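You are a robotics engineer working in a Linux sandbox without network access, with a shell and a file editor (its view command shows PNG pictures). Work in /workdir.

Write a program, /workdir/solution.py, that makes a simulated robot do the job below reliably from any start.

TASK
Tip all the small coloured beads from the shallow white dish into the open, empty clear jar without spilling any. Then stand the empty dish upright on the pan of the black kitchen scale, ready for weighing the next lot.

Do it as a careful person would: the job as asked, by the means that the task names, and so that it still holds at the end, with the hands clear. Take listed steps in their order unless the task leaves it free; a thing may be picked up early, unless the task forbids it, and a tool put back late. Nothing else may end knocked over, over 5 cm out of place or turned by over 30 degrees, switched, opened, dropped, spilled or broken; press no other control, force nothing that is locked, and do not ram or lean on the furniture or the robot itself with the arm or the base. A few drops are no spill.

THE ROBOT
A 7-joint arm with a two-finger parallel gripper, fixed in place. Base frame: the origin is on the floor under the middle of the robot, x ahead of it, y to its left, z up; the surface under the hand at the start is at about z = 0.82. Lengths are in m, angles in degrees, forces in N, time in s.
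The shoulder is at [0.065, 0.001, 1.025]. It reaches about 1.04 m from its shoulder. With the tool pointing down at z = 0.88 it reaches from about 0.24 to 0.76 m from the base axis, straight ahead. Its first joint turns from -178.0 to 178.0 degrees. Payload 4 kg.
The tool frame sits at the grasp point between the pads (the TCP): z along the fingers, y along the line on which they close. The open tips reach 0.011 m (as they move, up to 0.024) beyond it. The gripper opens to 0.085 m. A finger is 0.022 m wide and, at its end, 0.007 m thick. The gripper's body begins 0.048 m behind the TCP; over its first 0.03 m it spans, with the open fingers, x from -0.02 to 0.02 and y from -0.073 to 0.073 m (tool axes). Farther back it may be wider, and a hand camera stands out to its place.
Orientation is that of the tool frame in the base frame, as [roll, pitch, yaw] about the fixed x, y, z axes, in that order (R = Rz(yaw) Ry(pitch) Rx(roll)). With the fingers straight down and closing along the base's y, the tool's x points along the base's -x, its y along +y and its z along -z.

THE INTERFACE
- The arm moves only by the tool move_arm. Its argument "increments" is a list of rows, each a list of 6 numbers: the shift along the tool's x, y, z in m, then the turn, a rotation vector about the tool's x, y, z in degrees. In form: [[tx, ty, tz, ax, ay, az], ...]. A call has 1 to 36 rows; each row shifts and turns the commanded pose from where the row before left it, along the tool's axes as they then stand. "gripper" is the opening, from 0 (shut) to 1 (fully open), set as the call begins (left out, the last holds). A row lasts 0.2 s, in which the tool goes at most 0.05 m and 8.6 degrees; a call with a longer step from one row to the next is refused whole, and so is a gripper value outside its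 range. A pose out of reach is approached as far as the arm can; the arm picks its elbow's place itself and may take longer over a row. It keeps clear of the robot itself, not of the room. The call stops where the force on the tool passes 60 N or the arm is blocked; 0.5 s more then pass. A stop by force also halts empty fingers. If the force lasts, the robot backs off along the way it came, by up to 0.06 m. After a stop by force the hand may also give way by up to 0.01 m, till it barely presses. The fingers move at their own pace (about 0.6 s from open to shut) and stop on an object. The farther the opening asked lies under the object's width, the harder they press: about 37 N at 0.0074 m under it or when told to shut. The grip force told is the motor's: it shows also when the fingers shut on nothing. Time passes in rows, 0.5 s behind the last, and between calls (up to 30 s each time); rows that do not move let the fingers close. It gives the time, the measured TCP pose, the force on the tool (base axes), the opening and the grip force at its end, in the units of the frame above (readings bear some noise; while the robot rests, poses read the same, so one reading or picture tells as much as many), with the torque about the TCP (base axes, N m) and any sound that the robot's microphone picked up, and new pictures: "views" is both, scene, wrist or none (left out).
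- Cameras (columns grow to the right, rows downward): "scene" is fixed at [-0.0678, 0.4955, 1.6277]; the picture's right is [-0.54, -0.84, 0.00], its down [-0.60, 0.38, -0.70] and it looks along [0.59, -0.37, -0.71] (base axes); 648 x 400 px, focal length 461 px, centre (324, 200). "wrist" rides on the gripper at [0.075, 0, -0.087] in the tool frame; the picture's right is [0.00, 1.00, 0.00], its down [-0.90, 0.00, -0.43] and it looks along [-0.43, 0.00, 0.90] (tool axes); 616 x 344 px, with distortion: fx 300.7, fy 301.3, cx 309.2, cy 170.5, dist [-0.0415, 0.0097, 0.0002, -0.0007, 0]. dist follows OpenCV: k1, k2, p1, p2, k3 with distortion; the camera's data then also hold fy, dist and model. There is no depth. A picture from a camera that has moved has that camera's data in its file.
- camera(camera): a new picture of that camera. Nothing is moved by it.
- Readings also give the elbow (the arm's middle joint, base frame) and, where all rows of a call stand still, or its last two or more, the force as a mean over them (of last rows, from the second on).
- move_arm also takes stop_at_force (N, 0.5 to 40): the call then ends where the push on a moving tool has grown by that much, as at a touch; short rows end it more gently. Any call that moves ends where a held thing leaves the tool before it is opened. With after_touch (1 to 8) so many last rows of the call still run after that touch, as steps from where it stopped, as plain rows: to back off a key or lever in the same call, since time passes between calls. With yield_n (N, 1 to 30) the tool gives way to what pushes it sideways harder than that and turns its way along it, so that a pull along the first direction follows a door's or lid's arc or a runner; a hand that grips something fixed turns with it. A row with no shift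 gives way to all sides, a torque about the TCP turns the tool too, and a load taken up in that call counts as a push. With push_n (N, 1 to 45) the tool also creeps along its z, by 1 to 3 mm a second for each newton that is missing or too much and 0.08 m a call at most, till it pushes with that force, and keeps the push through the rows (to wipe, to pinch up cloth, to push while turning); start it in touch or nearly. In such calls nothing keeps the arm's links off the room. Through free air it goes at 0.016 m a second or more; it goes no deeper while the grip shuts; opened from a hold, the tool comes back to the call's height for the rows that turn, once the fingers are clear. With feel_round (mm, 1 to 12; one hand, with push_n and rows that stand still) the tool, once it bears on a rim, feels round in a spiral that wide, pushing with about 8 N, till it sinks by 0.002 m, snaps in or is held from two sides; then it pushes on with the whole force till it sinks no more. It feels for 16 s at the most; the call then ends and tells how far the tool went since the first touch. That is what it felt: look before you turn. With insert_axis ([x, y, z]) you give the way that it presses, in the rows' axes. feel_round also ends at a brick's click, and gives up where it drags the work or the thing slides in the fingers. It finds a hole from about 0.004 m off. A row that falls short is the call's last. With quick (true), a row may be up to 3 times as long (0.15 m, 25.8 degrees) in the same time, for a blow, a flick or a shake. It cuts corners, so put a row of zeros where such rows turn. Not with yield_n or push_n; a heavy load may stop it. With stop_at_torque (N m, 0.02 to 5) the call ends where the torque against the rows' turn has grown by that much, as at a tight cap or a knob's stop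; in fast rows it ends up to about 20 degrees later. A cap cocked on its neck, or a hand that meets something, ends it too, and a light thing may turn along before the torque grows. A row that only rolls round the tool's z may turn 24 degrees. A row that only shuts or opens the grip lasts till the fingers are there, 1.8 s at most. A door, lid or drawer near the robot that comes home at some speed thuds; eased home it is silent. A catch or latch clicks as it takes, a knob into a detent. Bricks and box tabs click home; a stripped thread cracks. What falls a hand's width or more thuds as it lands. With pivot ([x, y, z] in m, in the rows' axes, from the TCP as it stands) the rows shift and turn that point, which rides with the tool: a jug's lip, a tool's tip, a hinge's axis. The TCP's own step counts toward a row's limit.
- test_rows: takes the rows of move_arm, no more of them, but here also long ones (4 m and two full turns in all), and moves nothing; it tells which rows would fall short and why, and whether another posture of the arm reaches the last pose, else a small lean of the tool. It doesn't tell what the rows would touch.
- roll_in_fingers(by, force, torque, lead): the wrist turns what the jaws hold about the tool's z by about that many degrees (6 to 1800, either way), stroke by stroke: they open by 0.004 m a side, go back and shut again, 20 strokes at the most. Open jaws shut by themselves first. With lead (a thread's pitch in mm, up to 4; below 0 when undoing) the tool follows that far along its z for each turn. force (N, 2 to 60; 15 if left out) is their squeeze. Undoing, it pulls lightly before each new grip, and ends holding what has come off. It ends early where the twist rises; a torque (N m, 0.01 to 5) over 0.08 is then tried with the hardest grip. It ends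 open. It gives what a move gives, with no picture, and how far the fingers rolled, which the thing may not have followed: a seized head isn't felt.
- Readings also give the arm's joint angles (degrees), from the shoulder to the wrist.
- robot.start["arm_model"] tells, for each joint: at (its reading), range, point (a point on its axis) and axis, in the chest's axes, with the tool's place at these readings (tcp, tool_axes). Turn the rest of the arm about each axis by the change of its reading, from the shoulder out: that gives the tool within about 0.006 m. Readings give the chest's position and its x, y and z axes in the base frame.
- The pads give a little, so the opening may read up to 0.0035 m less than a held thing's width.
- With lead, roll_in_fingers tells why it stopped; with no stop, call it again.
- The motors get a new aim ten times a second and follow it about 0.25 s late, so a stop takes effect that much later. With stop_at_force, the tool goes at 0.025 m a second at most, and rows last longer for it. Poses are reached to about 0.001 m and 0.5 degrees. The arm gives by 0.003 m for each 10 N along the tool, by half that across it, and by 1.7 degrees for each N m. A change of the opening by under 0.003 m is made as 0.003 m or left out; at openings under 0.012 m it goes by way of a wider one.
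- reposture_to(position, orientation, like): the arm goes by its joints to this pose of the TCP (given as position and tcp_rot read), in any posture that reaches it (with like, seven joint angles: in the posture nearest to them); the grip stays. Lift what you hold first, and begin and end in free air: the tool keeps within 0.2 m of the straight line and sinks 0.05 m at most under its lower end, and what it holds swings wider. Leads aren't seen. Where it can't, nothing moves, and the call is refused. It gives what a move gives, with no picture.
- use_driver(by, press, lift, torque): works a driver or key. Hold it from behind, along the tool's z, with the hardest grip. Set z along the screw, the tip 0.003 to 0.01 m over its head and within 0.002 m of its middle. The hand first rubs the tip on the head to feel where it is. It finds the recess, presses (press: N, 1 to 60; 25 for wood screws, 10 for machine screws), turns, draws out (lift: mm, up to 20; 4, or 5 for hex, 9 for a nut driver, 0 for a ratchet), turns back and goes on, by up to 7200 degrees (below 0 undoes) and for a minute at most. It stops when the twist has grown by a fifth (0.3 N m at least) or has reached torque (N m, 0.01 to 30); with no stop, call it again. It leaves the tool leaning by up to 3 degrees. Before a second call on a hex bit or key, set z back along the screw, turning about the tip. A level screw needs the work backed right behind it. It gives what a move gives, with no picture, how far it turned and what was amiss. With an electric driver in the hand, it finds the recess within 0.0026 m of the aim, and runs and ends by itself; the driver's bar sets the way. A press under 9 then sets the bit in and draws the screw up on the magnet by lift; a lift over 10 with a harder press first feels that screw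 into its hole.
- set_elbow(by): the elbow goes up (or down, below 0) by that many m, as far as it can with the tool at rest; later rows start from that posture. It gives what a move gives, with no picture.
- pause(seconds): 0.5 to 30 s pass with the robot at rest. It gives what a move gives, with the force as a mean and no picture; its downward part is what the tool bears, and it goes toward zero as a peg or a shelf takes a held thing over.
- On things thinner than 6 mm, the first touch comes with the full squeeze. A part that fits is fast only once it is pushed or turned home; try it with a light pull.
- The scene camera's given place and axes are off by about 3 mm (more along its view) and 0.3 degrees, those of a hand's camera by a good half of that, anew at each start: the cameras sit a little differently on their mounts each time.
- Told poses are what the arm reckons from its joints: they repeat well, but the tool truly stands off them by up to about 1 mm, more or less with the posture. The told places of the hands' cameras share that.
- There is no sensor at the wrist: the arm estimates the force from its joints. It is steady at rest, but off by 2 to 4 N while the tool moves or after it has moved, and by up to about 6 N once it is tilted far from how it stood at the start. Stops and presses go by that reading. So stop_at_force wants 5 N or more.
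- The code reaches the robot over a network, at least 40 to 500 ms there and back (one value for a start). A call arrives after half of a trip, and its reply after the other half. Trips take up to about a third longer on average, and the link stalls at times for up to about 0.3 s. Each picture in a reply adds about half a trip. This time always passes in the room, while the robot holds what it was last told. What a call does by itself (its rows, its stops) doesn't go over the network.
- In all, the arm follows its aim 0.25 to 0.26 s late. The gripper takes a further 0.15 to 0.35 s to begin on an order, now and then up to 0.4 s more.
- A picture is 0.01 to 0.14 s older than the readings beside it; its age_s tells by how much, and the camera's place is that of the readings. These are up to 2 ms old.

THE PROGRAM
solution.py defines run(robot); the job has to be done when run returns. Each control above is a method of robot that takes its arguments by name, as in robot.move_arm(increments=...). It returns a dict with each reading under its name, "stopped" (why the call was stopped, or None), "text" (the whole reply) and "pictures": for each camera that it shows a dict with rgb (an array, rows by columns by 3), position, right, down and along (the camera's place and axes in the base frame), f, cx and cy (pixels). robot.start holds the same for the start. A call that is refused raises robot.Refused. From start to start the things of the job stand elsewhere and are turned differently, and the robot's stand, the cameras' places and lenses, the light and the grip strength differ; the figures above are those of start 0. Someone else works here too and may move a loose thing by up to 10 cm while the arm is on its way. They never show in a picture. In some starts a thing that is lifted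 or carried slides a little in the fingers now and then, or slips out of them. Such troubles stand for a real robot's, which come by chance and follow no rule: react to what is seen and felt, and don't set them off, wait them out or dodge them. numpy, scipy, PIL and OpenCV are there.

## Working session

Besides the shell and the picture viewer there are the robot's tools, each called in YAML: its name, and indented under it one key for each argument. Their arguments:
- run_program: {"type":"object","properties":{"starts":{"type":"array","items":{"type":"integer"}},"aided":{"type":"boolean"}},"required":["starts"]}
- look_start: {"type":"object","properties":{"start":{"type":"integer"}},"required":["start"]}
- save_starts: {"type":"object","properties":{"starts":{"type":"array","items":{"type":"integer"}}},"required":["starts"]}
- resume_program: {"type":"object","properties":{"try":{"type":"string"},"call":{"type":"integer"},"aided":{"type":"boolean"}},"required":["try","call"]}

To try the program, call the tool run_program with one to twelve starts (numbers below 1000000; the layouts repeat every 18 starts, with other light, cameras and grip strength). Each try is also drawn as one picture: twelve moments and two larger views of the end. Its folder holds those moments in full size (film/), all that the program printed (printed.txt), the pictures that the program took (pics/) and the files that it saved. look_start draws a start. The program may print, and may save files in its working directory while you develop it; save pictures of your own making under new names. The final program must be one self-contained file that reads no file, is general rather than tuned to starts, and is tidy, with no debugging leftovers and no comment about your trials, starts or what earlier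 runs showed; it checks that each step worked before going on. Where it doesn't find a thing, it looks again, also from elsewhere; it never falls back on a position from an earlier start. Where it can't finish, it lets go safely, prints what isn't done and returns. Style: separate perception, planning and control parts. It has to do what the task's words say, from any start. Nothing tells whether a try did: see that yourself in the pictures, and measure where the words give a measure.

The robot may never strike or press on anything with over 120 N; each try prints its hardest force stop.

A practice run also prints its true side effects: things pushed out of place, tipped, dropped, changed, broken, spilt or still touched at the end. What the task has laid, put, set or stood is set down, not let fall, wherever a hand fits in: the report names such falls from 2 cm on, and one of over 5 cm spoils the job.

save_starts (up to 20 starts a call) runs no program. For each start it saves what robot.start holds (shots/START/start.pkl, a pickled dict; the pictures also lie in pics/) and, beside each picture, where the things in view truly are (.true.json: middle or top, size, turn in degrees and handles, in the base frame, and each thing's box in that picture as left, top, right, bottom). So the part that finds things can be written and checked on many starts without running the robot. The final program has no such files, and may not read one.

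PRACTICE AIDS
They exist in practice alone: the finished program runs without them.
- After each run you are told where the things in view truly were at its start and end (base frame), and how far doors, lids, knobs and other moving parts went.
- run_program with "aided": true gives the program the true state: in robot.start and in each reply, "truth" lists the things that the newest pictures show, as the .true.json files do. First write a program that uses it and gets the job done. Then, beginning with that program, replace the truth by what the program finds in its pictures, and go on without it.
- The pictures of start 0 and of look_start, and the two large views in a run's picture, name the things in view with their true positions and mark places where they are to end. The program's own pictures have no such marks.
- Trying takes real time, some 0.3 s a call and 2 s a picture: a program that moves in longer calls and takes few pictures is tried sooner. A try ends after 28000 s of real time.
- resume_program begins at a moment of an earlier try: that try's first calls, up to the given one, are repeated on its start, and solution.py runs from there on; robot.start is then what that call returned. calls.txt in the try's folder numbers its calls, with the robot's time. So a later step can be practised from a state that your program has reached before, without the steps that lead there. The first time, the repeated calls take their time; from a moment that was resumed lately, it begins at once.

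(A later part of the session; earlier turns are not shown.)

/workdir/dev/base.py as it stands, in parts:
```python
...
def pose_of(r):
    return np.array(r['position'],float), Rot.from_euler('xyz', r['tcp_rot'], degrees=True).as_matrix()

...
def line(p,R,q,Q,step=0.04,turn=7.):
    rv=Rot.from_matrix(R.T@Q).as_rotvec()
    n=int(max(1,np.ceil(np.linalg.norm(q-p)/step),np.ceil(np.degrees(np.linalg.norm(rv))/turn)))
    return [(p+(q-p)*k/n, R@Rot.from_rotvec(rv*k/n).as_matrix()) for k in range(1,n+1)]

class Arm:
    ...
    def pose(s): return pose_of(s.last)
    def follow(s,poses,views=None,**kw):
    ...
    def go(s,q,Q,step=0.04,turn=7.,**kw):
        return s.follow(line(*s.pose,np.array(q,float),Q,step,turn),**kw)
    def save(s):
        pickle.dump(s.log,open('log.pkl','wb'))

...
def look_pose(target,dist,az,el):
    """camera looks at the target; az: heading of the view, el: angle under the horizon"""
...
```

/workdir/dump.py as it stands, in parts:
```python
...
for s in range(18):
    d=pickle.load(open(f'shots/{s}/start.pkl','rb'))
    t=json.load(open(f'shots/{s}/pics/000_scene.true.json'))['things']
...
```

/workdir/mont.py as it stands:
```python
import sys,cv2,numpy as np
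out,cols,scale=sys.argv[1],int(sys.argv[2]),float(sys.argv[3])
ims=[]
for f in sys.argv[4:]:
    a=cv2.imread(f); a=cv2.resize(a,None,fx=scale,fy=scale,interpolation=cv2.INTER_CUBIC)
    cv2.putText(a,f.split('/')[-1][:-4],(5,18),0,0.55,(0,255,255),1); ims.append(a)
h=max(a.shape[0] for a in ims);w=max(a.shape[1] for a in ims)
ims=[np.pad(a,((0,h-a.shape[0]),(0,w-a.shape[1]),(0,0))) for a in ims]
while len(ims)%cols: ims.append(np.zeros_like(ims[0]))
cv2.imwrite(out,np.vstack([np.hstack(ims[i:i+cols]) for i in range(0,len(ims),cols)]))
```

View /workdir/m.png

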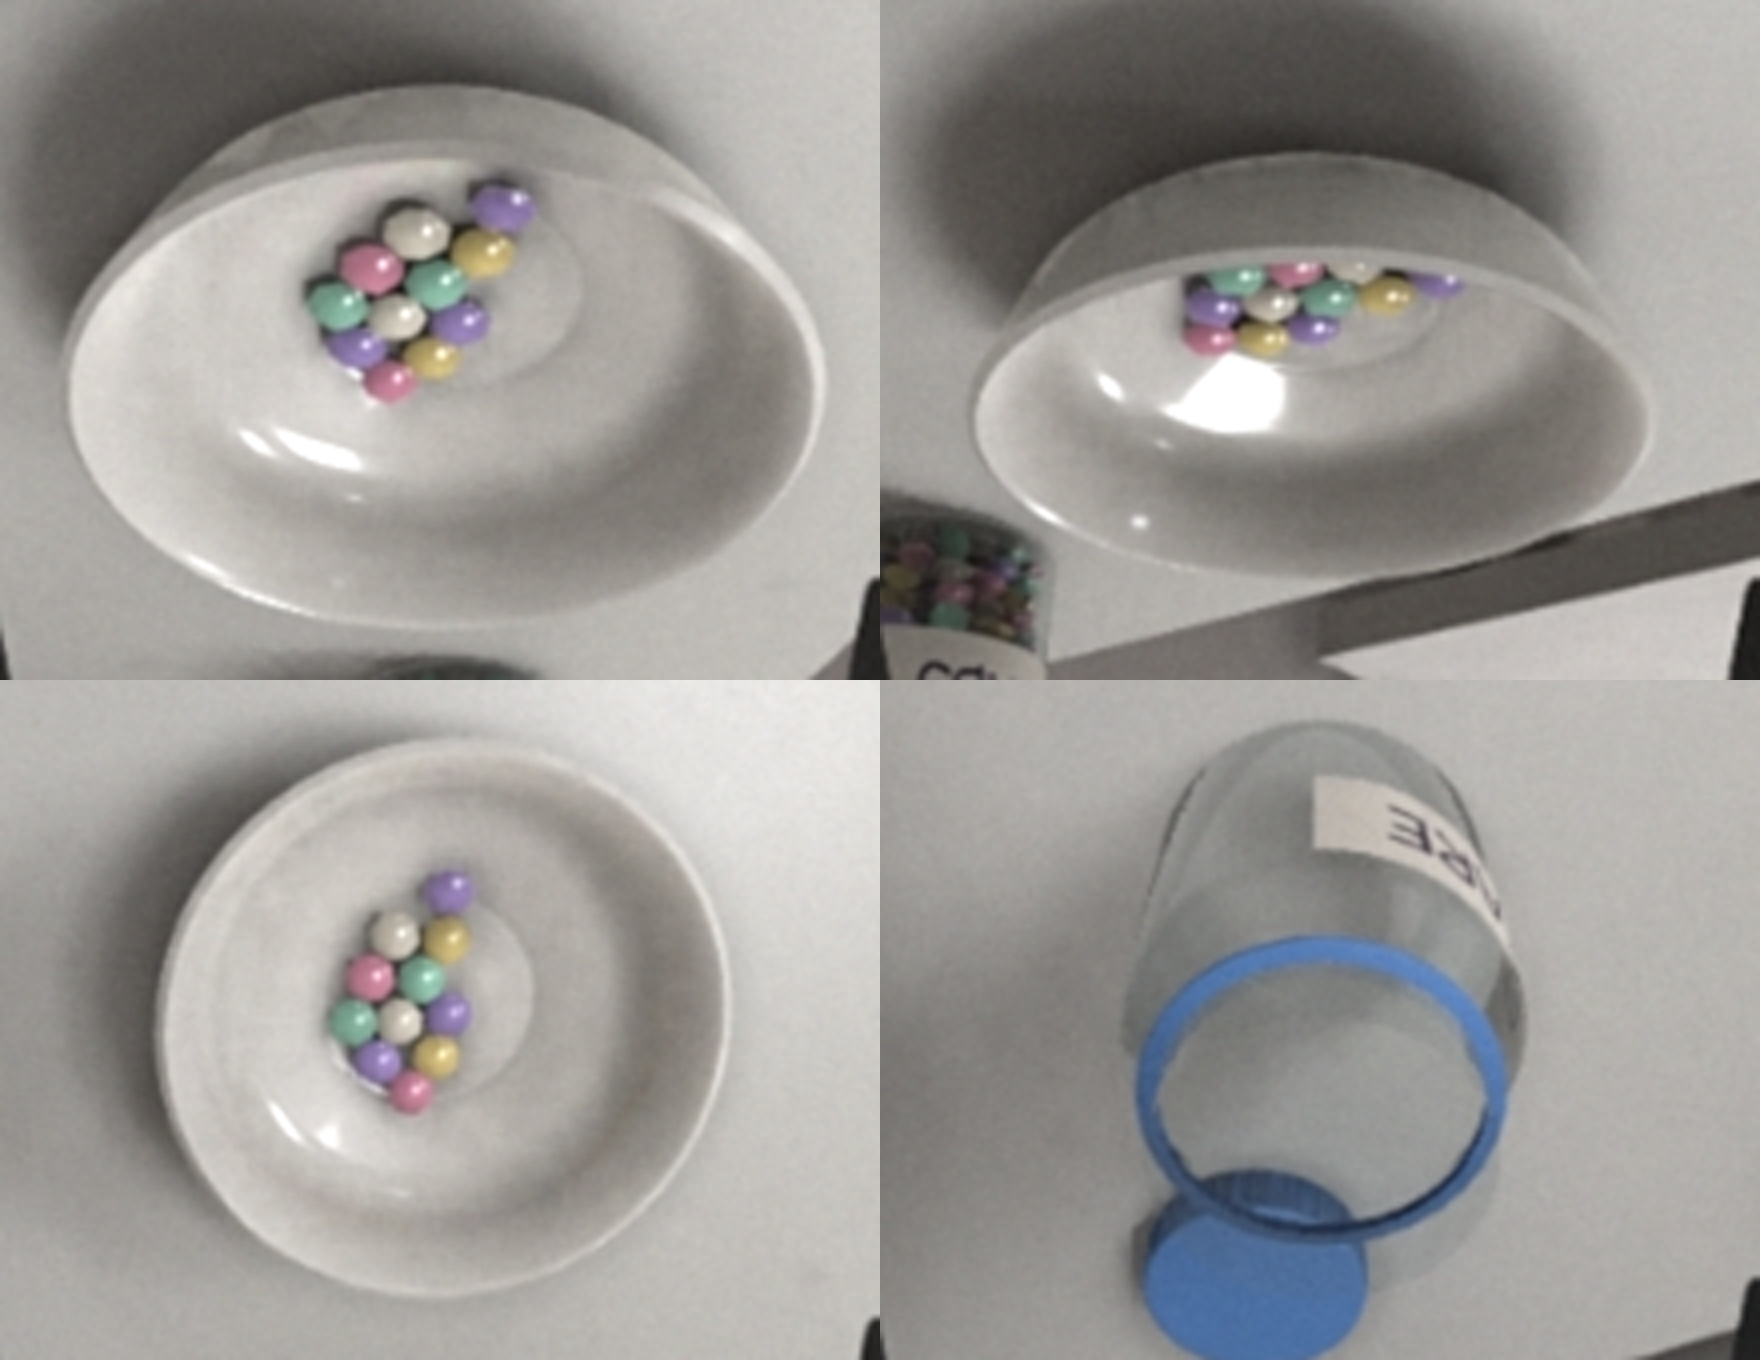

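```bash
cd /workdir; cat > dev/cam.py <<'E'
import numpy as np, cv2
class View:
    def __init__(s,p):
        s.rgb=p['rgb']; s.c=np.array(p['position'],float)
        M=np.array([p['right'],p['down'],p['along']],float)
        u,_,vt=np.linalg.svd(M); s.M=u@vt
        s.K=np.array([[p['f'],0,p['cx']],[0,p.get('fy',p['f']),p['cy']],[0,0,1.]])
        s.dist=np.array(p.get('dist',np.zeros(5)),float)
    def project(s,P):
        q=(np.asarray(P,float)-s.c)@s.M.T
        x,y=q[...,0]/q[...,2],q[...,1]/q[...,2]
        k1,k2,p1,p2,k3=s.dist; r2=x*x+y*y; g=1+r2*(k1+r2*(k2+r2*k3))
        xd=x*g+2*p1*x*y+p2*(r2+2*x*x); yd=y*g+p1*(r2+2*y*y)+2*p2*x*y
        return np.stack([s.K[0,0]*xd+s.K[0,2]-0.5,s.K[1,1]*yd+s.K[1,2]-0.5],-1)
    def rays(s,uv):
        n=cv2.undistortPoints((np.asarray(uv,float)+0.5).reshape(-1,1,2),s.K,s.dist).reshape(-1,2)
        d=np.c_[n,np.ones(len(n))]@s.M
        return d/np.linalg.norm(d,axis=1)[:,None]
    def on_plane(s,uv,z):
        d=s.rays(uv); return s.c+d*((z-s.c[2])/d[:,2])[:,None]
def circle(c,r,n=200):
    a=np.linspace(0,2*np.pi,n); return np.array(c)+r*np.c_[np.cos(a),np.sin(a),0*a]
E
cat > dev/o1.py <<'E'
import sys;sys.path.insert(0,'dev')
from cam import *
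import pickle
L=pickle.load(open('runs/002_start0/log.pkl','rb'))
def crop(i,x,y,w,h,s,circs):
    v=View(L[i]['pictures']['wrist'])
    a=np.clip(v.rgb[y:y+h,x:x+w,::-1]*1.5,0,255).astype(np.uint8)
    a=cv2.resize(a,None,fx=s,fy=s,interpolation=cv2.INTER_CUBIC)
    for c,r,col in circs:
        uv=(v.project(circle(c,r,90))-[x,y]+0.5)*s-0.5
        for u in uv: cv2.circle(a,tuple(np.round(u).astype(int)),1,col,-1)
    return a
D=lambda z:[0.371,0.343,z]
dc=[(D(0.860),0.0593,(0,0,255)),(D(0.85),0.055,(0,255,0)),(D(0.84),0.051,(255,0,0)),(D(0.83),0.044,(0,255,255)),(D(0.825),0.021,(255,0,255))]
J=lambda z:[0.555,0.284,z]
jc=[(J(0.918),0.0255,(0,0,255)),(J(0.918),0.0235,(0,255,0)),(J(0.914),0.0255,(0,255,255)),(J(0.895),0.032,(255,0,0)),(J(0.82),0.032,(255,0,0))]
cv2.imwrite('m.png',np.vstack([np.hstack([crop(3,200,70,220,170,4,dc),crop(4,200,70,220,170,4,dc)]),np.hstack([crop(8,200,45,220,170,4,jc),crop(7,200,65,220,170,4,jc)])]))
E
python3 dev/o1.py
```

```text
(no output)
```

View /workdir/m.png

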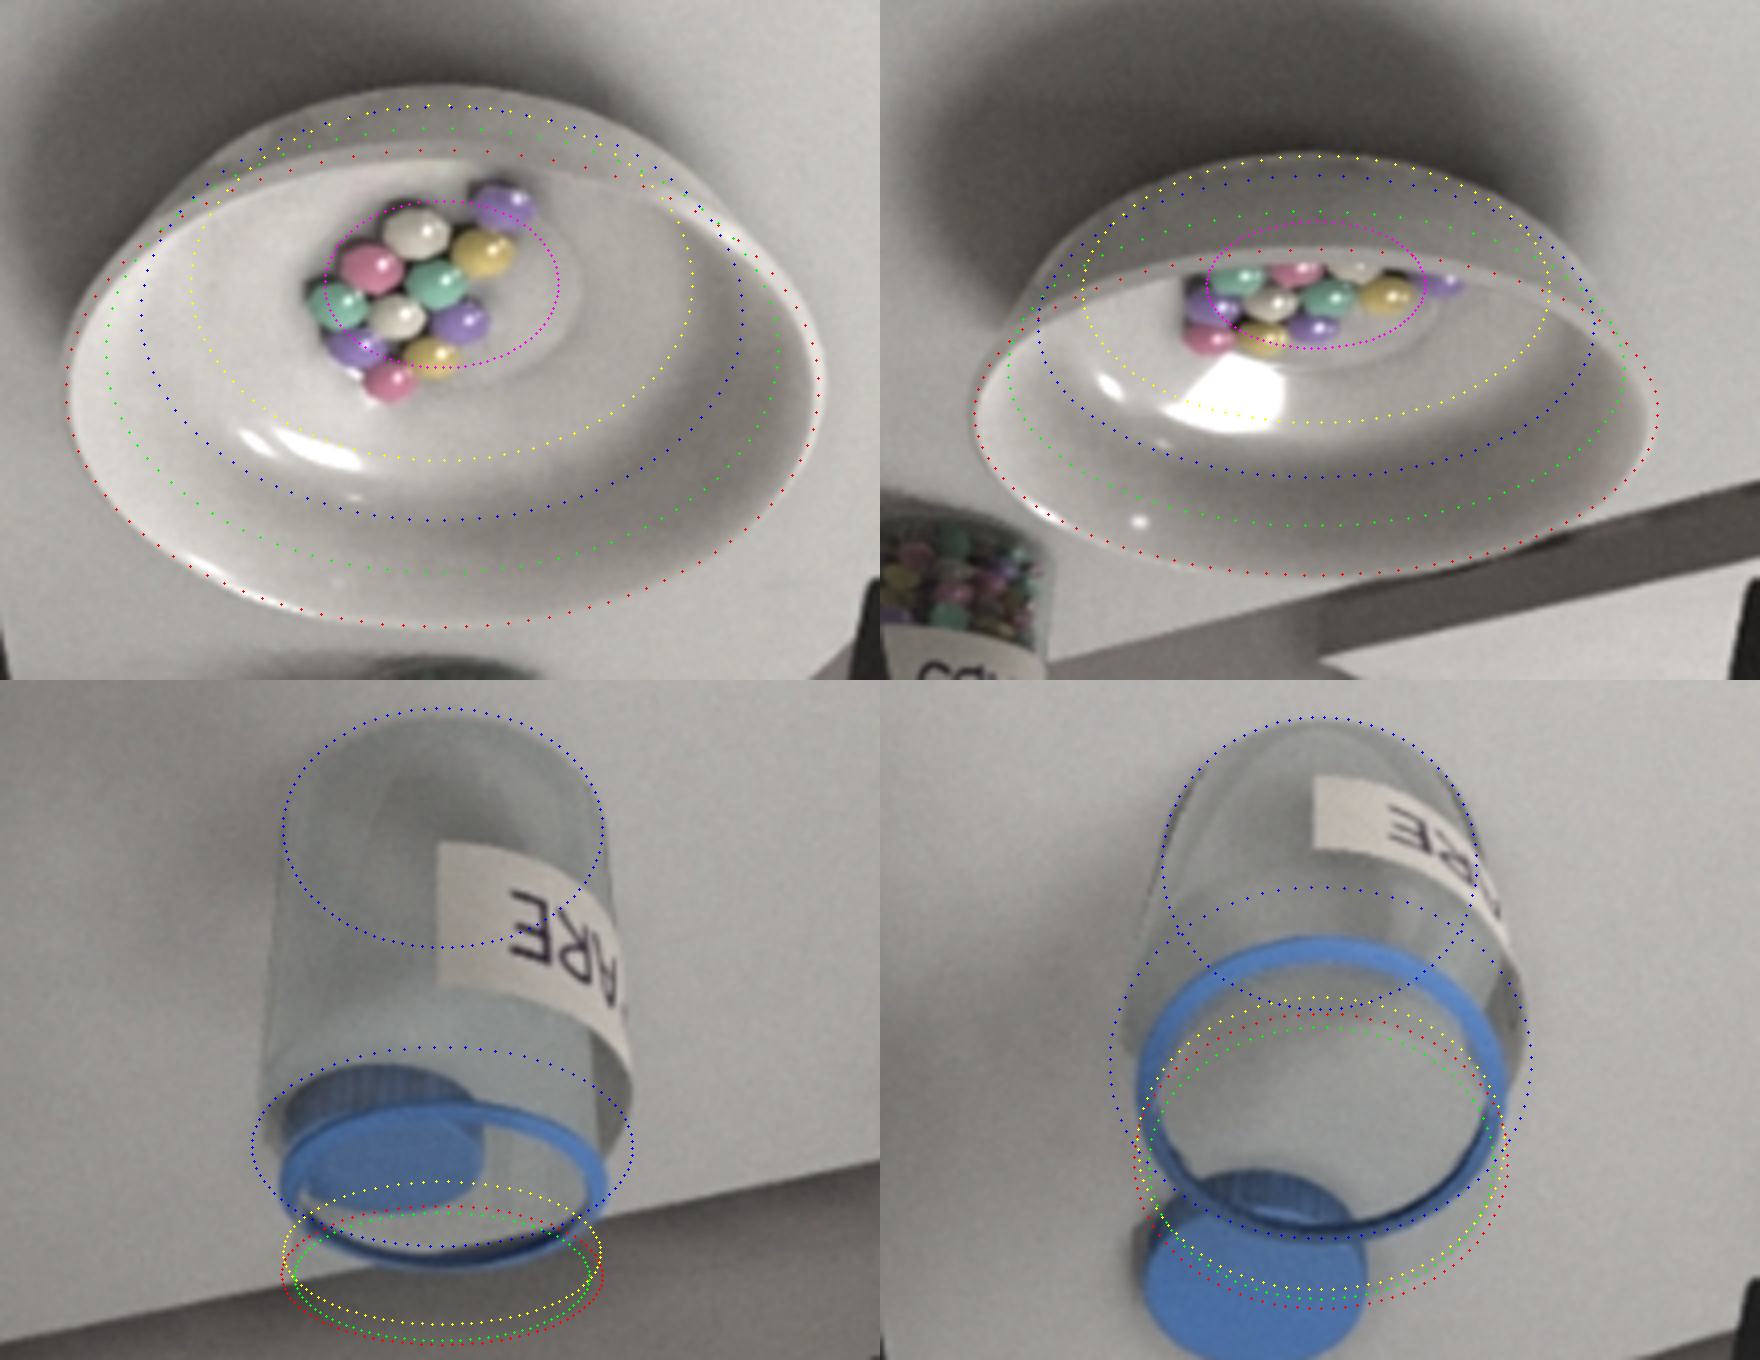

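```bash
cd /workdir; cat > dev/kin.py <<'E'
import numpy as np
from scipy.spatial.transform import Rotation as Rot
class Kin:
    def __init__(s,start):
        m=start['arm_model']; A=np.array(start['chest axes']).T; o=np.array(start['chest position'])
        s.q0=np.radians(m['at']); s.lim=np.radians(m['range'])
        s.pt=np.array(m['point'])@A.T+o; s.ax=np.array(m['axis'])@A.T
        s.ax/=np.linalg.norm(s.ax,axis=1)[:,None]
        s.tcp=A@m['tcp']+o; s.R=Rot.from_matrix(A@np.array(m['tool_axes']).T).as_matrix()
    def fk(s,q):
        q=np.atleast_2d(q); n=len(q)
        R=np.tile(np.eye(3),(n,1,1)); t=np.zeros((n,3)); P=[];A=[]
        for i in range(7):
            P.append(R@s.pt[i]+t); A.append(R@s.ax[i])
            E=Rot.from_rotvec(np.outer(q[:,i]-s.q0[i],s.ax[i])).as_matrix()
            t=t+np.einsum('nij,nj->ni',R,s.pt[i]-E@s.pt[i]); R=R@E
        return R@s.tcp+t,R@s.R,np.stack(P,1),np.stack(A,1)
    def step(s,q,p,R,it=4,lam=0.02,w=0.3):
        q=np.atleast_2d(q).copy()
        for _ in range(it):
            a,B,P,A=s.fk(q)
            e=np.c_[p-a,w*Rot.from_matrix(R@B.transpose(0,2,1)).as_rotvec()]
            J=np.concatenate([np.cross(A,a[:,None]-P),w*A],2)
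            G=J.transpose(0,2,1)@J+lam**2*np.eye(6)
            q+=(J@np.linalg.solve(G,e[...,None]))[...,0]
            q=np.clip(q,s.lim[:,0],s.lim[:,1])
        return q
E
cat > dev/k1.py <<'E'
import sys;sys.path.insert(0,'dev')
from kin import *;from base import *
np.set_printoptions(precision=1,suppress=True,linewidth=150)
st=pickle.load(open('shots/0/start.pkl','rb'));K=Kin(st)
L=[st]+pickle.load(open('runs/002_start0/log.pkl','rb'))
for a,b in zip(L,L[1:]):
    q=np.radians(a['joint angles']); p,R=pose_of(a)
    print('fk err',(K.fk(np.radians(b['joint angles']))[0][0]-b['position'])*1000)
    for x,X in line(p,R,*pose_of(b),0.01,2): q=K.step(q,x,X)
    print(np.degrees(q[0]),b['joint angles'])
E
python3 dev/k1.py
cat > dev/o2.py <<'E'
import sys;sys.path.insert(0,'dev')
from cam import *
import pickle
ims=[]
for s in range(18):
    d=pickle.load(open(f'shots/{s}/start.pkl','rb')); v=View(d['pictures']['scene'])
    a=np.radians(0 if s==11 else 45); e1=np.array([np.cos(a),np.sin(a),0]);e2=np.array([np.sin(a),-np.cos(a),0])
    dep,lat=np.meshgrid(np.arange(1.0,0.2,-0.0028),np.arange(-0.45,0.85,0.0028),indexing='ij')
    P=dep[...,None]*e1+lat[...,None]*e2+[0,0,0.82]
    uv=v.project(P).astype(np.float32)
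    im=cv2.remap(v.rgb[:,:,::-1],uv[...,0],uv[...,1],cv2.INTER_LINEAR); im=np.clip(im*1.3,0,255).astype(np.uint8)
    for k in np.arange(0.3,1,0.1): cv2.putText(im,'%.1f-'%k,(0,int((1-k)/0.0028)+4),0,0.4,(0,255,255))
    cv2.putText(im,str(s),(420,20),0,0.6,(0,255,255),2); ims.append(im)
ims+=[ims[0]*0]*2
cv2.imwrite('m.png',np.vstack([np.hstack(ims[i:i+4]) for i in range(0,20,4)]))
E
python3 dev/o2.py
```

```text
fk err [ 0.1  0.4 -0.1]
[175.  -41.4 108.6  77.4  27.4  97.6 129.9] [175.2, -48.8, 95.4, 77.4, 35.9, 102.6, 120.9]
fk err [ 0.1  0.4 -0. ]
[175.  -49.   95.6  77.4  35.9 102.3 120.5] [175.3, -49.9, 94.2, 77.3, 36.9, 103.0, 119.5]
fk err [ 0.2  0.2 -0.1]
[175.  -49.9  94.2  82.1  39.3  97.7 117.9] [175.5, -50.0, 94.0, 82.1, 39.4, 97.7, 117.8]
fk err [-0.   0.6 -0.4]
[160.1 -53.   78.2 127.6  74.3  60.6 125. ] [159.9, -52.1, 79.1, 127.6, 73.9, 59.2, 125.5]
fk err [-0.1  0.4 -0.3]
[154.6 -91.7  55.5 117.4  71.9  86.5 175. ] [172.9, -107.0, 28.6, 116.8, 80.9, 117.3, 175.4]
fk err [ 0.2  0.1 -0.1]
[175.  -65.4  72.1  85.2  57.2 103.6 132.8] [175.5, -49.7, 93.4, 85.1, 40.7, 87.9, 147.3]
fk err [-0.3  0.2 -0.3]
[175.  -49.9  93.5  84.7  40.7  88.  147.5] [175.2, -50.0, 93.4, 84.8, 40.8, 88.0, 147.3]
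fk err [ 0.   0.9 -0. ]
[172.5 -48.6 105.5  81.9  53.7  77.4 132.6] [172.7, -48.3, 106.1, 81.9, 53.3, 76.9, 132.9]
fk err [ 0.1 -0.3 -0.4]
[160.8 -30.3 105.6 118.7  76.3  43.7  99.8] [161.6, -28.7, 108.0, 118.7, 74.9, 41.5, 100.7]
fk err [0.3 0.2 0.1]
[175.  -44.  105.1  66.3  44.   95.  140.7] [175.3, -48.5, 95.9, 66.2, 51.1, 99.3, 136.5]
fk err [-0.   0.1 -0.1]
[174.4 -64.6 108.5  30.8  56.7 117.  165.4] [175.1, -62.8, 116.9, 30.8, 49.7, 117.5, 167.2]
```

View /workdir/m.png

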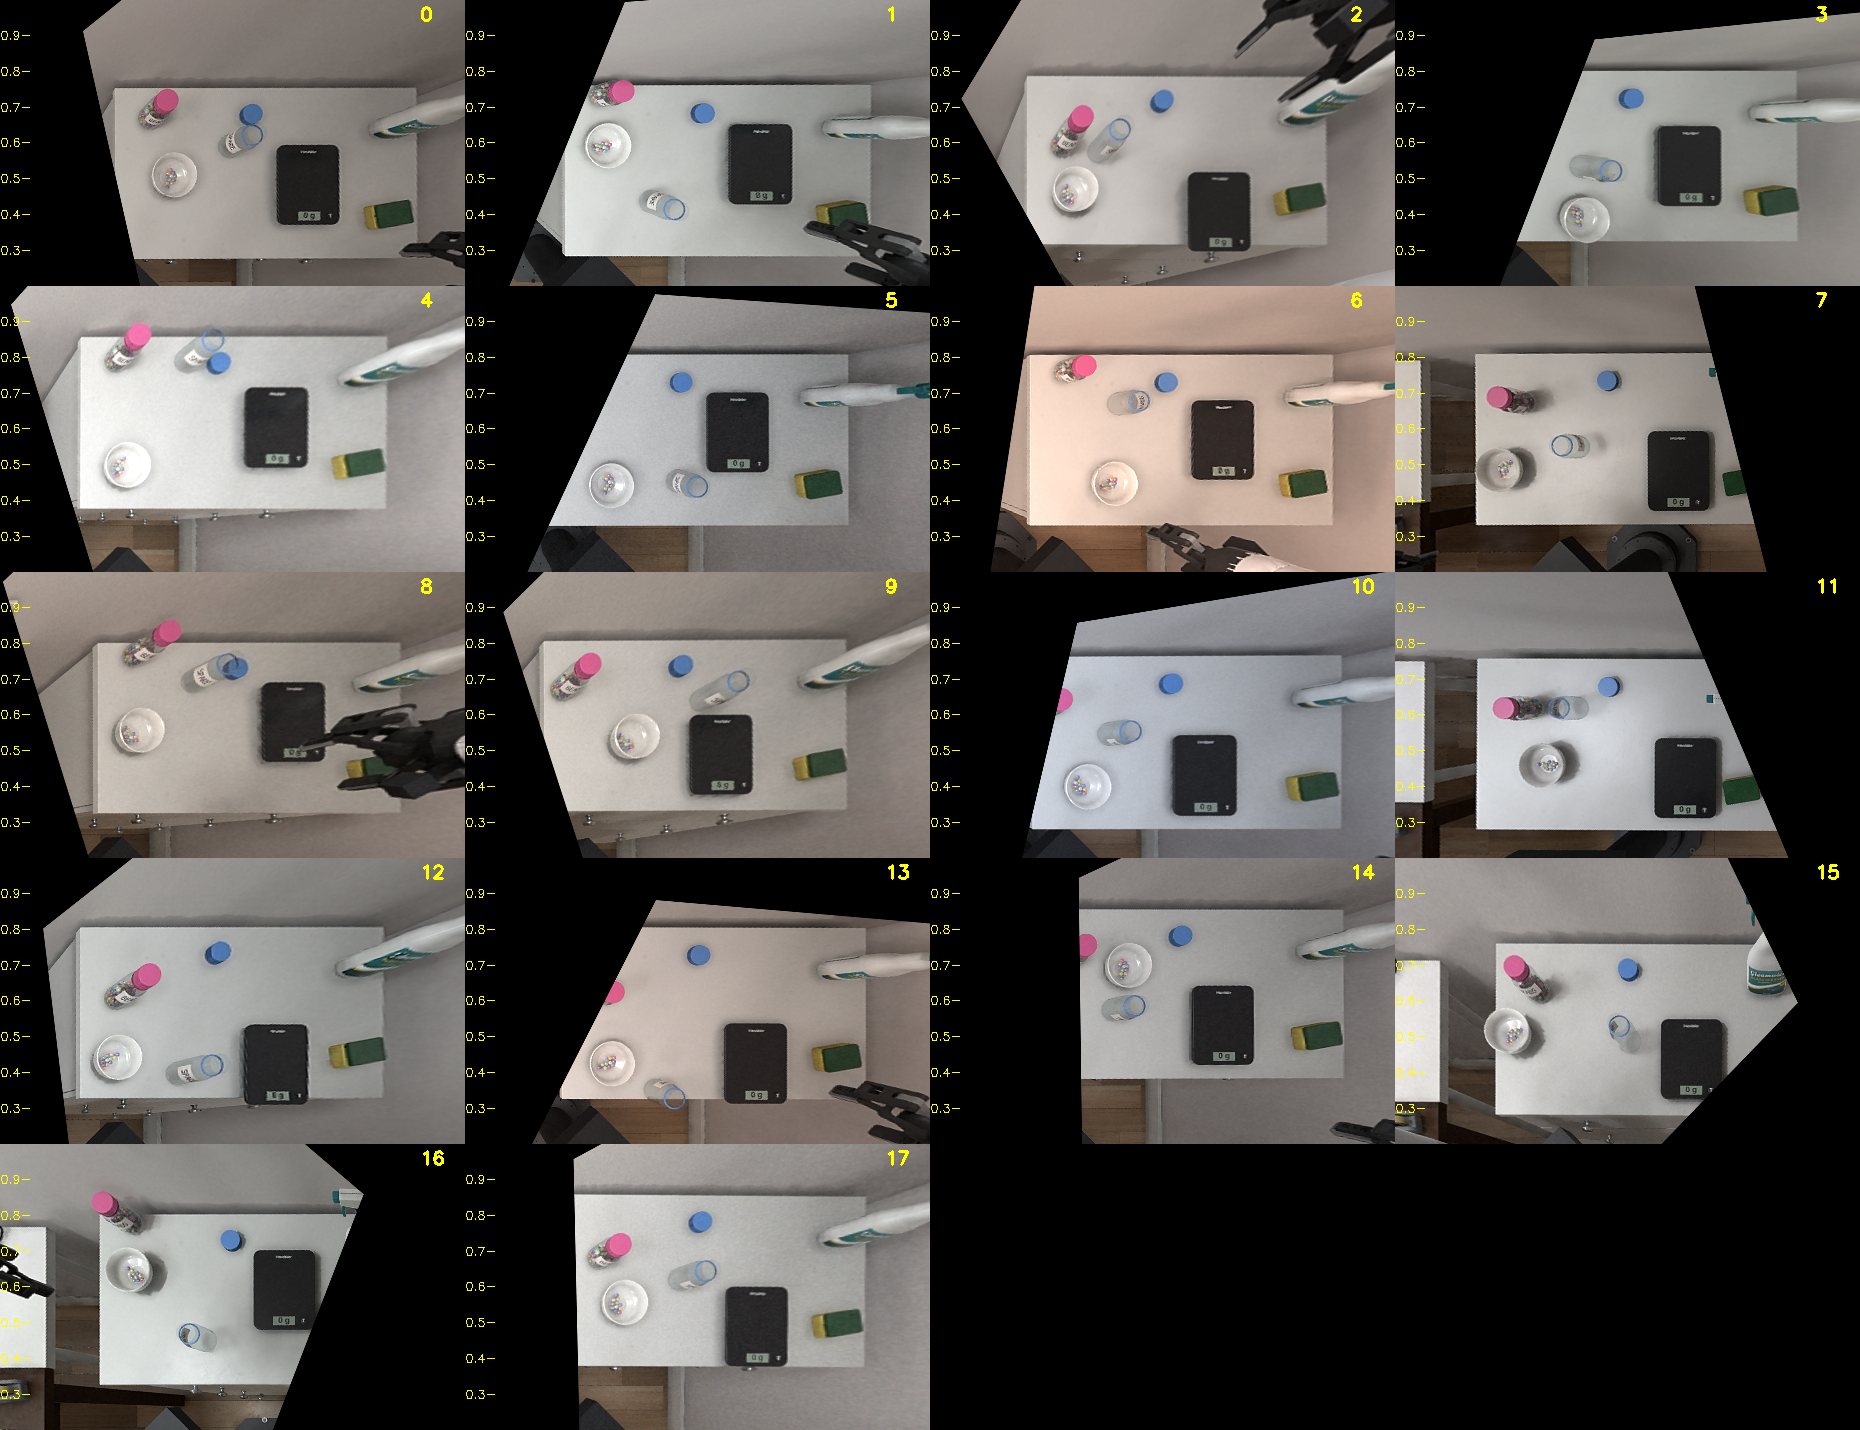

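```bash
cd /workdir; cat >> dev/base.py <<'E'

UP=np.array([0,0,1.])
RIM=0.0593
def dish_rot(head,tilt): return Rot.from_euler('ZY',[head,tilt],degrees=True).as_matrix()
def grip_in_dish(side,lean=17.,above=0.003,r=0.0580):
    a=np.radians(lean); z=np.array([np.sin(a),0,-np.cos(a)]); x=np.array([0,side,0.])
    return np.array([-r,0,0])-z*above, np.column_stack([x,np.cross(z,x),z])
def tool_for(c,D,g): return c+D@g[0], D@g[1]
def tool_for_lip(lip,D,g): return tool_for(lip-D@[RIM,0,0],D,g)
E
cat > dev/e2.py <<'E'
def run(robot):
    a=Arm(robot)
    D=np.array([0.364,0.475,0.860]); J=np.array([0.35,0.267,0.918]); S=np.array([0.642,0.147,0.838])
    h=-45; u=dish_rot(h,0)[:,0]
    g=grip_in_dish(1)
    p,R=tool_for(D,dish_rot(h,0),g)
    a.go(p-0.2*R[:,2],R,views='wrist')
    for T,d,az,el in [(J,0.15,225,95),(J,0.16,225,125),(D,0.16,225,95)]:
        a.go(*look_pose(T,d,az,el),views='wrist')
    a.go(p-0.06*R[:,2],R,gripper=0.35,views='wrist')
    a.go(p,R,step=0.01,views='wrist')
    a.follow([(p,R)]*4,gripper=0.0,views='wrist')
    a.go(p+0.1*UP,R,step=0.01,views='both')
    print(a.last['truth'])
    lip=J-0.008*u+0.045*UP
    a.go(*tool_for_lip(lip,dish_rot(h,0),g),step=0.015,views='both')
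    def at(t):
        return tool_for_lip(J-0.008*u+np.interp(t,[0,30,60,75,110],[0.045,0.028,0.010,0.004,0.003])*UP,dish_rot(h,t),g)
    t0=0
    for t in [15,30,45,55,62,68,72,76,80,85,90,100]:
        st=2 if t<=55 else 0.5
        a.follow([at(x) for x in np.linspace(t0,t,int(np.ceil((t-t0)/st))+1)[1:]],views='both' if t in(45,76,100) else 'wrist')
        print(t,[(x['centre'],x['tilt']) for x in a.last['truth'] if x['name']=='sorting dish'],a.last.get('sound'))
        t0=t
    a.follow([at(x) for x in np.arange(95,-1,-5)])
    p,R=tool_for(S+0.041*UP,dish_rot(h,0),g)
    a.go(p+0.08*UP,R,step=0.02,views='wrist')
    a.go(p+0.01*UP,R,step=0.02)
    a.go(p-0.005*UP,R,step=0.002,stop_at_force=6,views='wrist')
    a.follow([a.pose]*4,gripper=0.35)
    a.go(a.pose[0]-0.1*R[:,2],R,step=0.02,views='both')
    a.go(*look_pose(J,0.15,225,95),views='wrist')
    a.save()
E
cat dev/base.py dev/e2.py > solution.py
```

```text
(no output)
```

run_program:
  starts: [1]
  aided: true

```text
start 1: the program ran to its end; ended at 78 s after 28 calls; force stops 0; side effects: jar was pushed out of place; picture: runs/003_start1/film.png
truly, at the start (base frame, m): sorting dish middle [0.364, 0.475, 0.841], turned 39.0 degrees; bead jar middle [0.35, 0.267, 0.869], turned 179.0 degrees; kitchen scale pan top [0.642, 0.147, 0.838], turned -45.0 degrees; jar lid middle [0.459, 0.573, 0.914], turned -45.0 degrees; jar lid middle [0.622, 0.34, 0.827], turned -45.0 degrees; kitchen scale middle [0.629, 0.135, 0.829], turned -45.0 degrees; bead jar middle [0.459, 0.573, 0.869], turned -45.0 degrees
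truly, at the end (base frame, m): sorting dish middle [0.64, 0.15, 0.859], turned 40.0 degrees; bead jar middle [0.415, 0.2, 0.869], turned 93.0 degrees; kitchen scale pan top [0.642, 0.147, 0.838], turned -45.0 degrees; top craft chest drawer middle [0.496, 0.143, 0.696], slid to 0.0 (shut 0.0, open 0.373); jar lid middle [0.622, 0.34, 0.827], turned -45.0 degrees; kitchen scale middle [0.629, 0.135, 0.829], turned -45.0 degrees; jar lid middle [0.459, 0.573, 0.914], turned -45.0 degrees; bead jar middle [0.459, 0.573, 0.869], turned -45.0 degrees
truly, parts that move: top craft chest drawer slides from 0 (shut) to 373 (open) mm: 0 at the start, 0 to 0 on the way, 0 at the end; spray bottle trigger turns from 0 (shut) to 20 (open) degrees: -0 at the start, -0 to -0 on the way, -0 at the end; second craft chest drawer slides from 0 (shut) to 373 (open) mm: 0 at the start, 0 to 0 on the way, 0 at the end; kitchen scale tare button slides from 0 (shut) to 2 (open) mm: -0 at the start, -0 to -0 on the way, -0 at the end
 -42.1, 83.9, 38.1] [1.5, -2.9, -1.4] [0.18, 0.12, 0.15] 0.0056 30.7
55 [([0.305, 0.312, 0.968], 59)] None
t 36.8 err [ 0.9  0.1 -0.4] 0.25 None [39.2, 23.3, 25.5, 99.2, -46.7, 89.8, 44.9] [1.5, -2.4, -1.0] [-0.09, 0.03, 0.17] 0.0056 30.4
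62 [([0.31, 0.309, 0.971], 66)] None
t 40.1 err [-0.8 -0.2 -0.2] 0.25 None [34.2, 26.4, 24.6, 98.9, -49.5, 94.4, 49.7] [2.9, -1.3, -1.4] [-0.18, 0.06, 0.25] 0.0056 30.5
68 [([0.312, 0.305, 0.973], 72)] None
t 42.5 err [0.2 0.  0.1] 0.3 None [30.9, 29.3, 23.7, 97.6, -51.0, 98.4, 52.2] [3.8, -2.5, 0.4] [-0.21, 0.0, 0.39] 0.0056 30.6
72 [([0.315, 0.303, 0.975], 77)] None
t 45.0 err [-0.1  0.2  0.3] 0.22 None [28.0, 31.6, 23.0, 97.2, -52.4, 101.2, 54.4] [3.3, -2.8, -0.4] [-0.12, 0.05, 0.29] 0.0056 30.6
76 [([0.317, 0.3, 0.977], 80)] None
t 47.7 err [ 0.1 -0.6  0.2] 0.14 None [25.0, 34.2, 21.9, 96.2, -53.4, 104.4, 56.8] [3.8, -1.1, 0.4] [-0.39, -0.02, 0.51] 0.0056 30.2
80 [([0.32, 0.297, 0.979], 84)] None
t 50.6 err [0.7 0.3 0.2] 0.25 None [20.3, 37.2, 18.0, 94.7, -54.0, 106.9, 57.7] [3.1, -2.7, -0.2] [-0.3, -0.01, 0.23] 0.0056 31.3
85 [([0.325, 0.294, 0.982], 89)] None
t 53.5 err [-0.2 -0.   0.9] 0.2 None [12.1, 40.0, 8.2, 93.6, -53.0, 106.6, 57.1] [3.4, -3.3, -1.4] [-0.19, -0.17, 0.17] 0.0056 30.0
90 [([0.328, 0.29, 0.985], 94)] None
t 58.3 err [ 0.1 -0.3  0.8] 0.14 None [-2.0, 48.2, -10.2, 90.5, -49.8, 105.3, 53.7] [1.7, -2.7, -0.2] [-0.51, -0.33, 0.15] 0.0056 30.1
100 [([0.336, 0.282, 0.988], 104)] None
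t 63.4 err [-0.4  0.6 -0.4] 0.35 None [67.6, 23.4, -5.8, 95.0, 18.1, 70.8, -35.2] [0.2, -0.9, -1.0] [0.28, -0.01, -0.02] 0.0056 30.1
t 67.9 err [-0.8 -1.8  0.5] 0.32 None [27.8, 35.4, 0.4, 75.0, 17.5, 65.6, 10.5] [-0.9, -0.3, -1.5] [0.32, -0.21, -0.09] 0.0056 30.3
t 69.6 err [0.5 0.7 0.9] 0.44 None [29.4, 39.7, 2.5, 80.9, 18.2, 55.5, 7.8] [0.4, -1.5, -1.9] [0.33, -0.03, 0.02] 0.0056 30.6
t 71.6 err [ 0.1 -0.   8.9] 0.51 stopped in row 6: the force on the tool changed by as much as was asked; the commanded pose now lies on the row's line, as far along as the tool got [29.6, 40.1, 2.7, 81.8, 18.5, 54.3, 7.1] [3.0, -2.8, -0.5] [0.47, 0.4, -0.14] 0.0056 30.2
t 73.9 err [0.1 0.1 0.2] 0.45 None [29.2, 40.0, 2.4, 81.7, 18.1, 54.2, 7.5] [3.0, -1.8, -0.3] [0.33, 0.19, -0.07] 0.03 0.1
t 75.6 err [-0.5  0.3 -0. ] 0.1 None [31.6, 33.4, 1.4, 74.8, 17.0, 68.2, 8.6] [0.2, -0.5, 0.9] [0.25, -0.13, -0.12] 0.03 0.1
t 78.2 err [-0.1 -0.3  0.9] 0.13 None [28.8, -2.1, -10.9, 137.2, -11.5, 14.9, 15.3] [2.2, -1.1, 0.4] [0.45, 0.15, 0.1] 0.03 0.0
```

```bash
cd /workdir; cut -c1-230 runs/003_start1/printed.txt | head -20; ls runs/003_start1/pics/*.png | xargs -n1 basename | tr '\n' ' '; python3 mont.py m.png 4 0.8 runs/003_start1/pics/*wrist.png
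```

```text
t 4.8 err [-0.2 -0.4  0.5] 0.14 None [79.4, 52.5, 18.0, 25.0, 1.5, 110.4, -21.9] [0.2, 0.5, 0.6] [0.07, -0.1, -0.09] 0.0852 0.1
t 8.1 err [-0.5 -0.2  0.1] 0.34 None [79.1, -4.2, 37.4, 139.0, 2.2, 13.7, 2.0] [2.6, -1.2, -0.9] [0.34, 0.21, 0.24] 0.0852 0.1
t 9.3 err [11.3 11.1 11.1] 24.28 None [76.6, -5.2, 35.2, 145.0, 5.2, 3.2, -0.6] [1.7, -1.8, 0.0] [0.45, 0.06, 0.2] 0.0852 0.0
t 11.4 err [ 0.6  1.  -1.4] 0.44 None [81.9, 25.3, 24.5, 115.0, -6.1, 12.5, -11.8] [3.5, -4.1, 0.6] [0.65, 0.3, 0.44] 0.0852 0.0
t 13.5 err [-0.6 -1.   2.1] 0.3 None [82.8, 49.7, 24.3, 57.4, -2.2, 81.5, -20.0] [1.5, -3.4, 3.5] [0.66, 0.15, -0.05] 0.03 0.0
t 15.8 err [-0.5 -0.6 -0.3] 0.3 None [81.8, 51.9, 23.4, 64.5, -2.3, 72.0, -19.9] [0.9, -2.4, 1.8] [0.43, 0.1, 0.04] 0.03 0.0
t 17.4 err [1.2 0.3 2.9] 0.87 None [81.7, 52.5, 23.6, 62.9, -2.2, 73.8, -20.4] [0.9, -3.3, 5.3] [0.17, -0.23, -0.04] 0.006 30.8
t 20.3 err [ 0.3 -0.6 -2.4] 0.86 None [80.9, 46.9, 24.6, 55.6, -2.3, 85.3, -17.1] [-0.6, -0.4, -2.5] [0.28, -0.19, -0.07] 0.0056 30.5
[{'name': 'sorting dish', 'centre': [0.363, 0.477, 0.933], 'size': [0.12, 0.117, 0.041], 'yaw': 41.0, 'tilt': 5, 'foot_top_z': [0.907, 0.959]}, {'name': 'bead jar', 'centre': [0.35, 0.267, 0.869], 'size': [0.064, 0.064, 0.098], 'y
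t 23.7 err [-0.7 -0.2  0.2] 0.46 None [90.6, 24.1, 27.1, 96.1, 5.1, 68.2, -22.0] [2.3, 0.1, -1.9] [0.22, 0.29, -0.23] 0.0056 30.1
t 26.2 err [ 0.1 -0.1  0. ] 0.55 None [80.4, 17.8, 25.1, 97.7, -5.5, 66.7, -9.3] [0.3, -1.2, -1.6] [0.19, 0.02, 0.04] 0.0056 30.7
15 [([0.298, 0.319, 0.948], 19)] None
t 28.7 err [ 0.1  0.3 -0.2] 0.41 None [67.0, 14.6, 24.0, 99.6, -20.5, 68.2, 9.3] [1.5, -0.7, -1.2] [0.04, 0.08, 0.18] 0.0056 30.8
30 [([0.298, 0.32, 0.956], 35)] None
t 31.2 err [ 0.4 -0.2 -0.4] 0.3 None [52.9, 16.7, 24.2, 99.7, -34.7, 76.8, 27.6] [2.9, -1.7, -0.7] [-0.01, 0.13, 0.14] 0.0056 30.3
45 [([0.302, 0.316, 0.963], 50)] None
t 33.2 err [-0.4  0.1  0.1] 0.14 None [44.0, 19.9, 24.1, 99.6, -42.1, 83.9, 38.1] [1.5, -2.9, -1.4] [0.18, 0.12, 0.15] 0.0056 30.7
55 [([0.305, 0.312, 0.968], 59)] None
t 36.8 err [ 0.9  0.1 -0.4] 0.25 None [39.2, 23.3, 25.5, 99.2, -46.7, 89.8, 44.9] [1.5, -2.4, -1.0] [-0.09, 0.03, 0.17] 0.0056 30.4
62 [([0.31, 0.309, 0.971], 66)] None
000_scene.png 000_wrist.png 001_wrist.png 002_wrist.png 004_wrist.png 005_wrist.png 006_wrist.png 008_wrist.png 009_wrist.png 010_scene.png 010_wrist.png 011_scene.png 011_wrist.png 012_wrist.png 013_wrist.png 015_scene.png 015_wrist.png 016_wrist.png 017_wrist.png 019_wrist.png 020_wrist.png 022_scene.png 022_wrist.png 023_wrist.png 024_wrist.png 026_wrist.png 027_scene.png 027_wrist.png 030_wrist.png 033_wrist.png 035_scene.png 035_wrist.png 036_wrist.png 
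```

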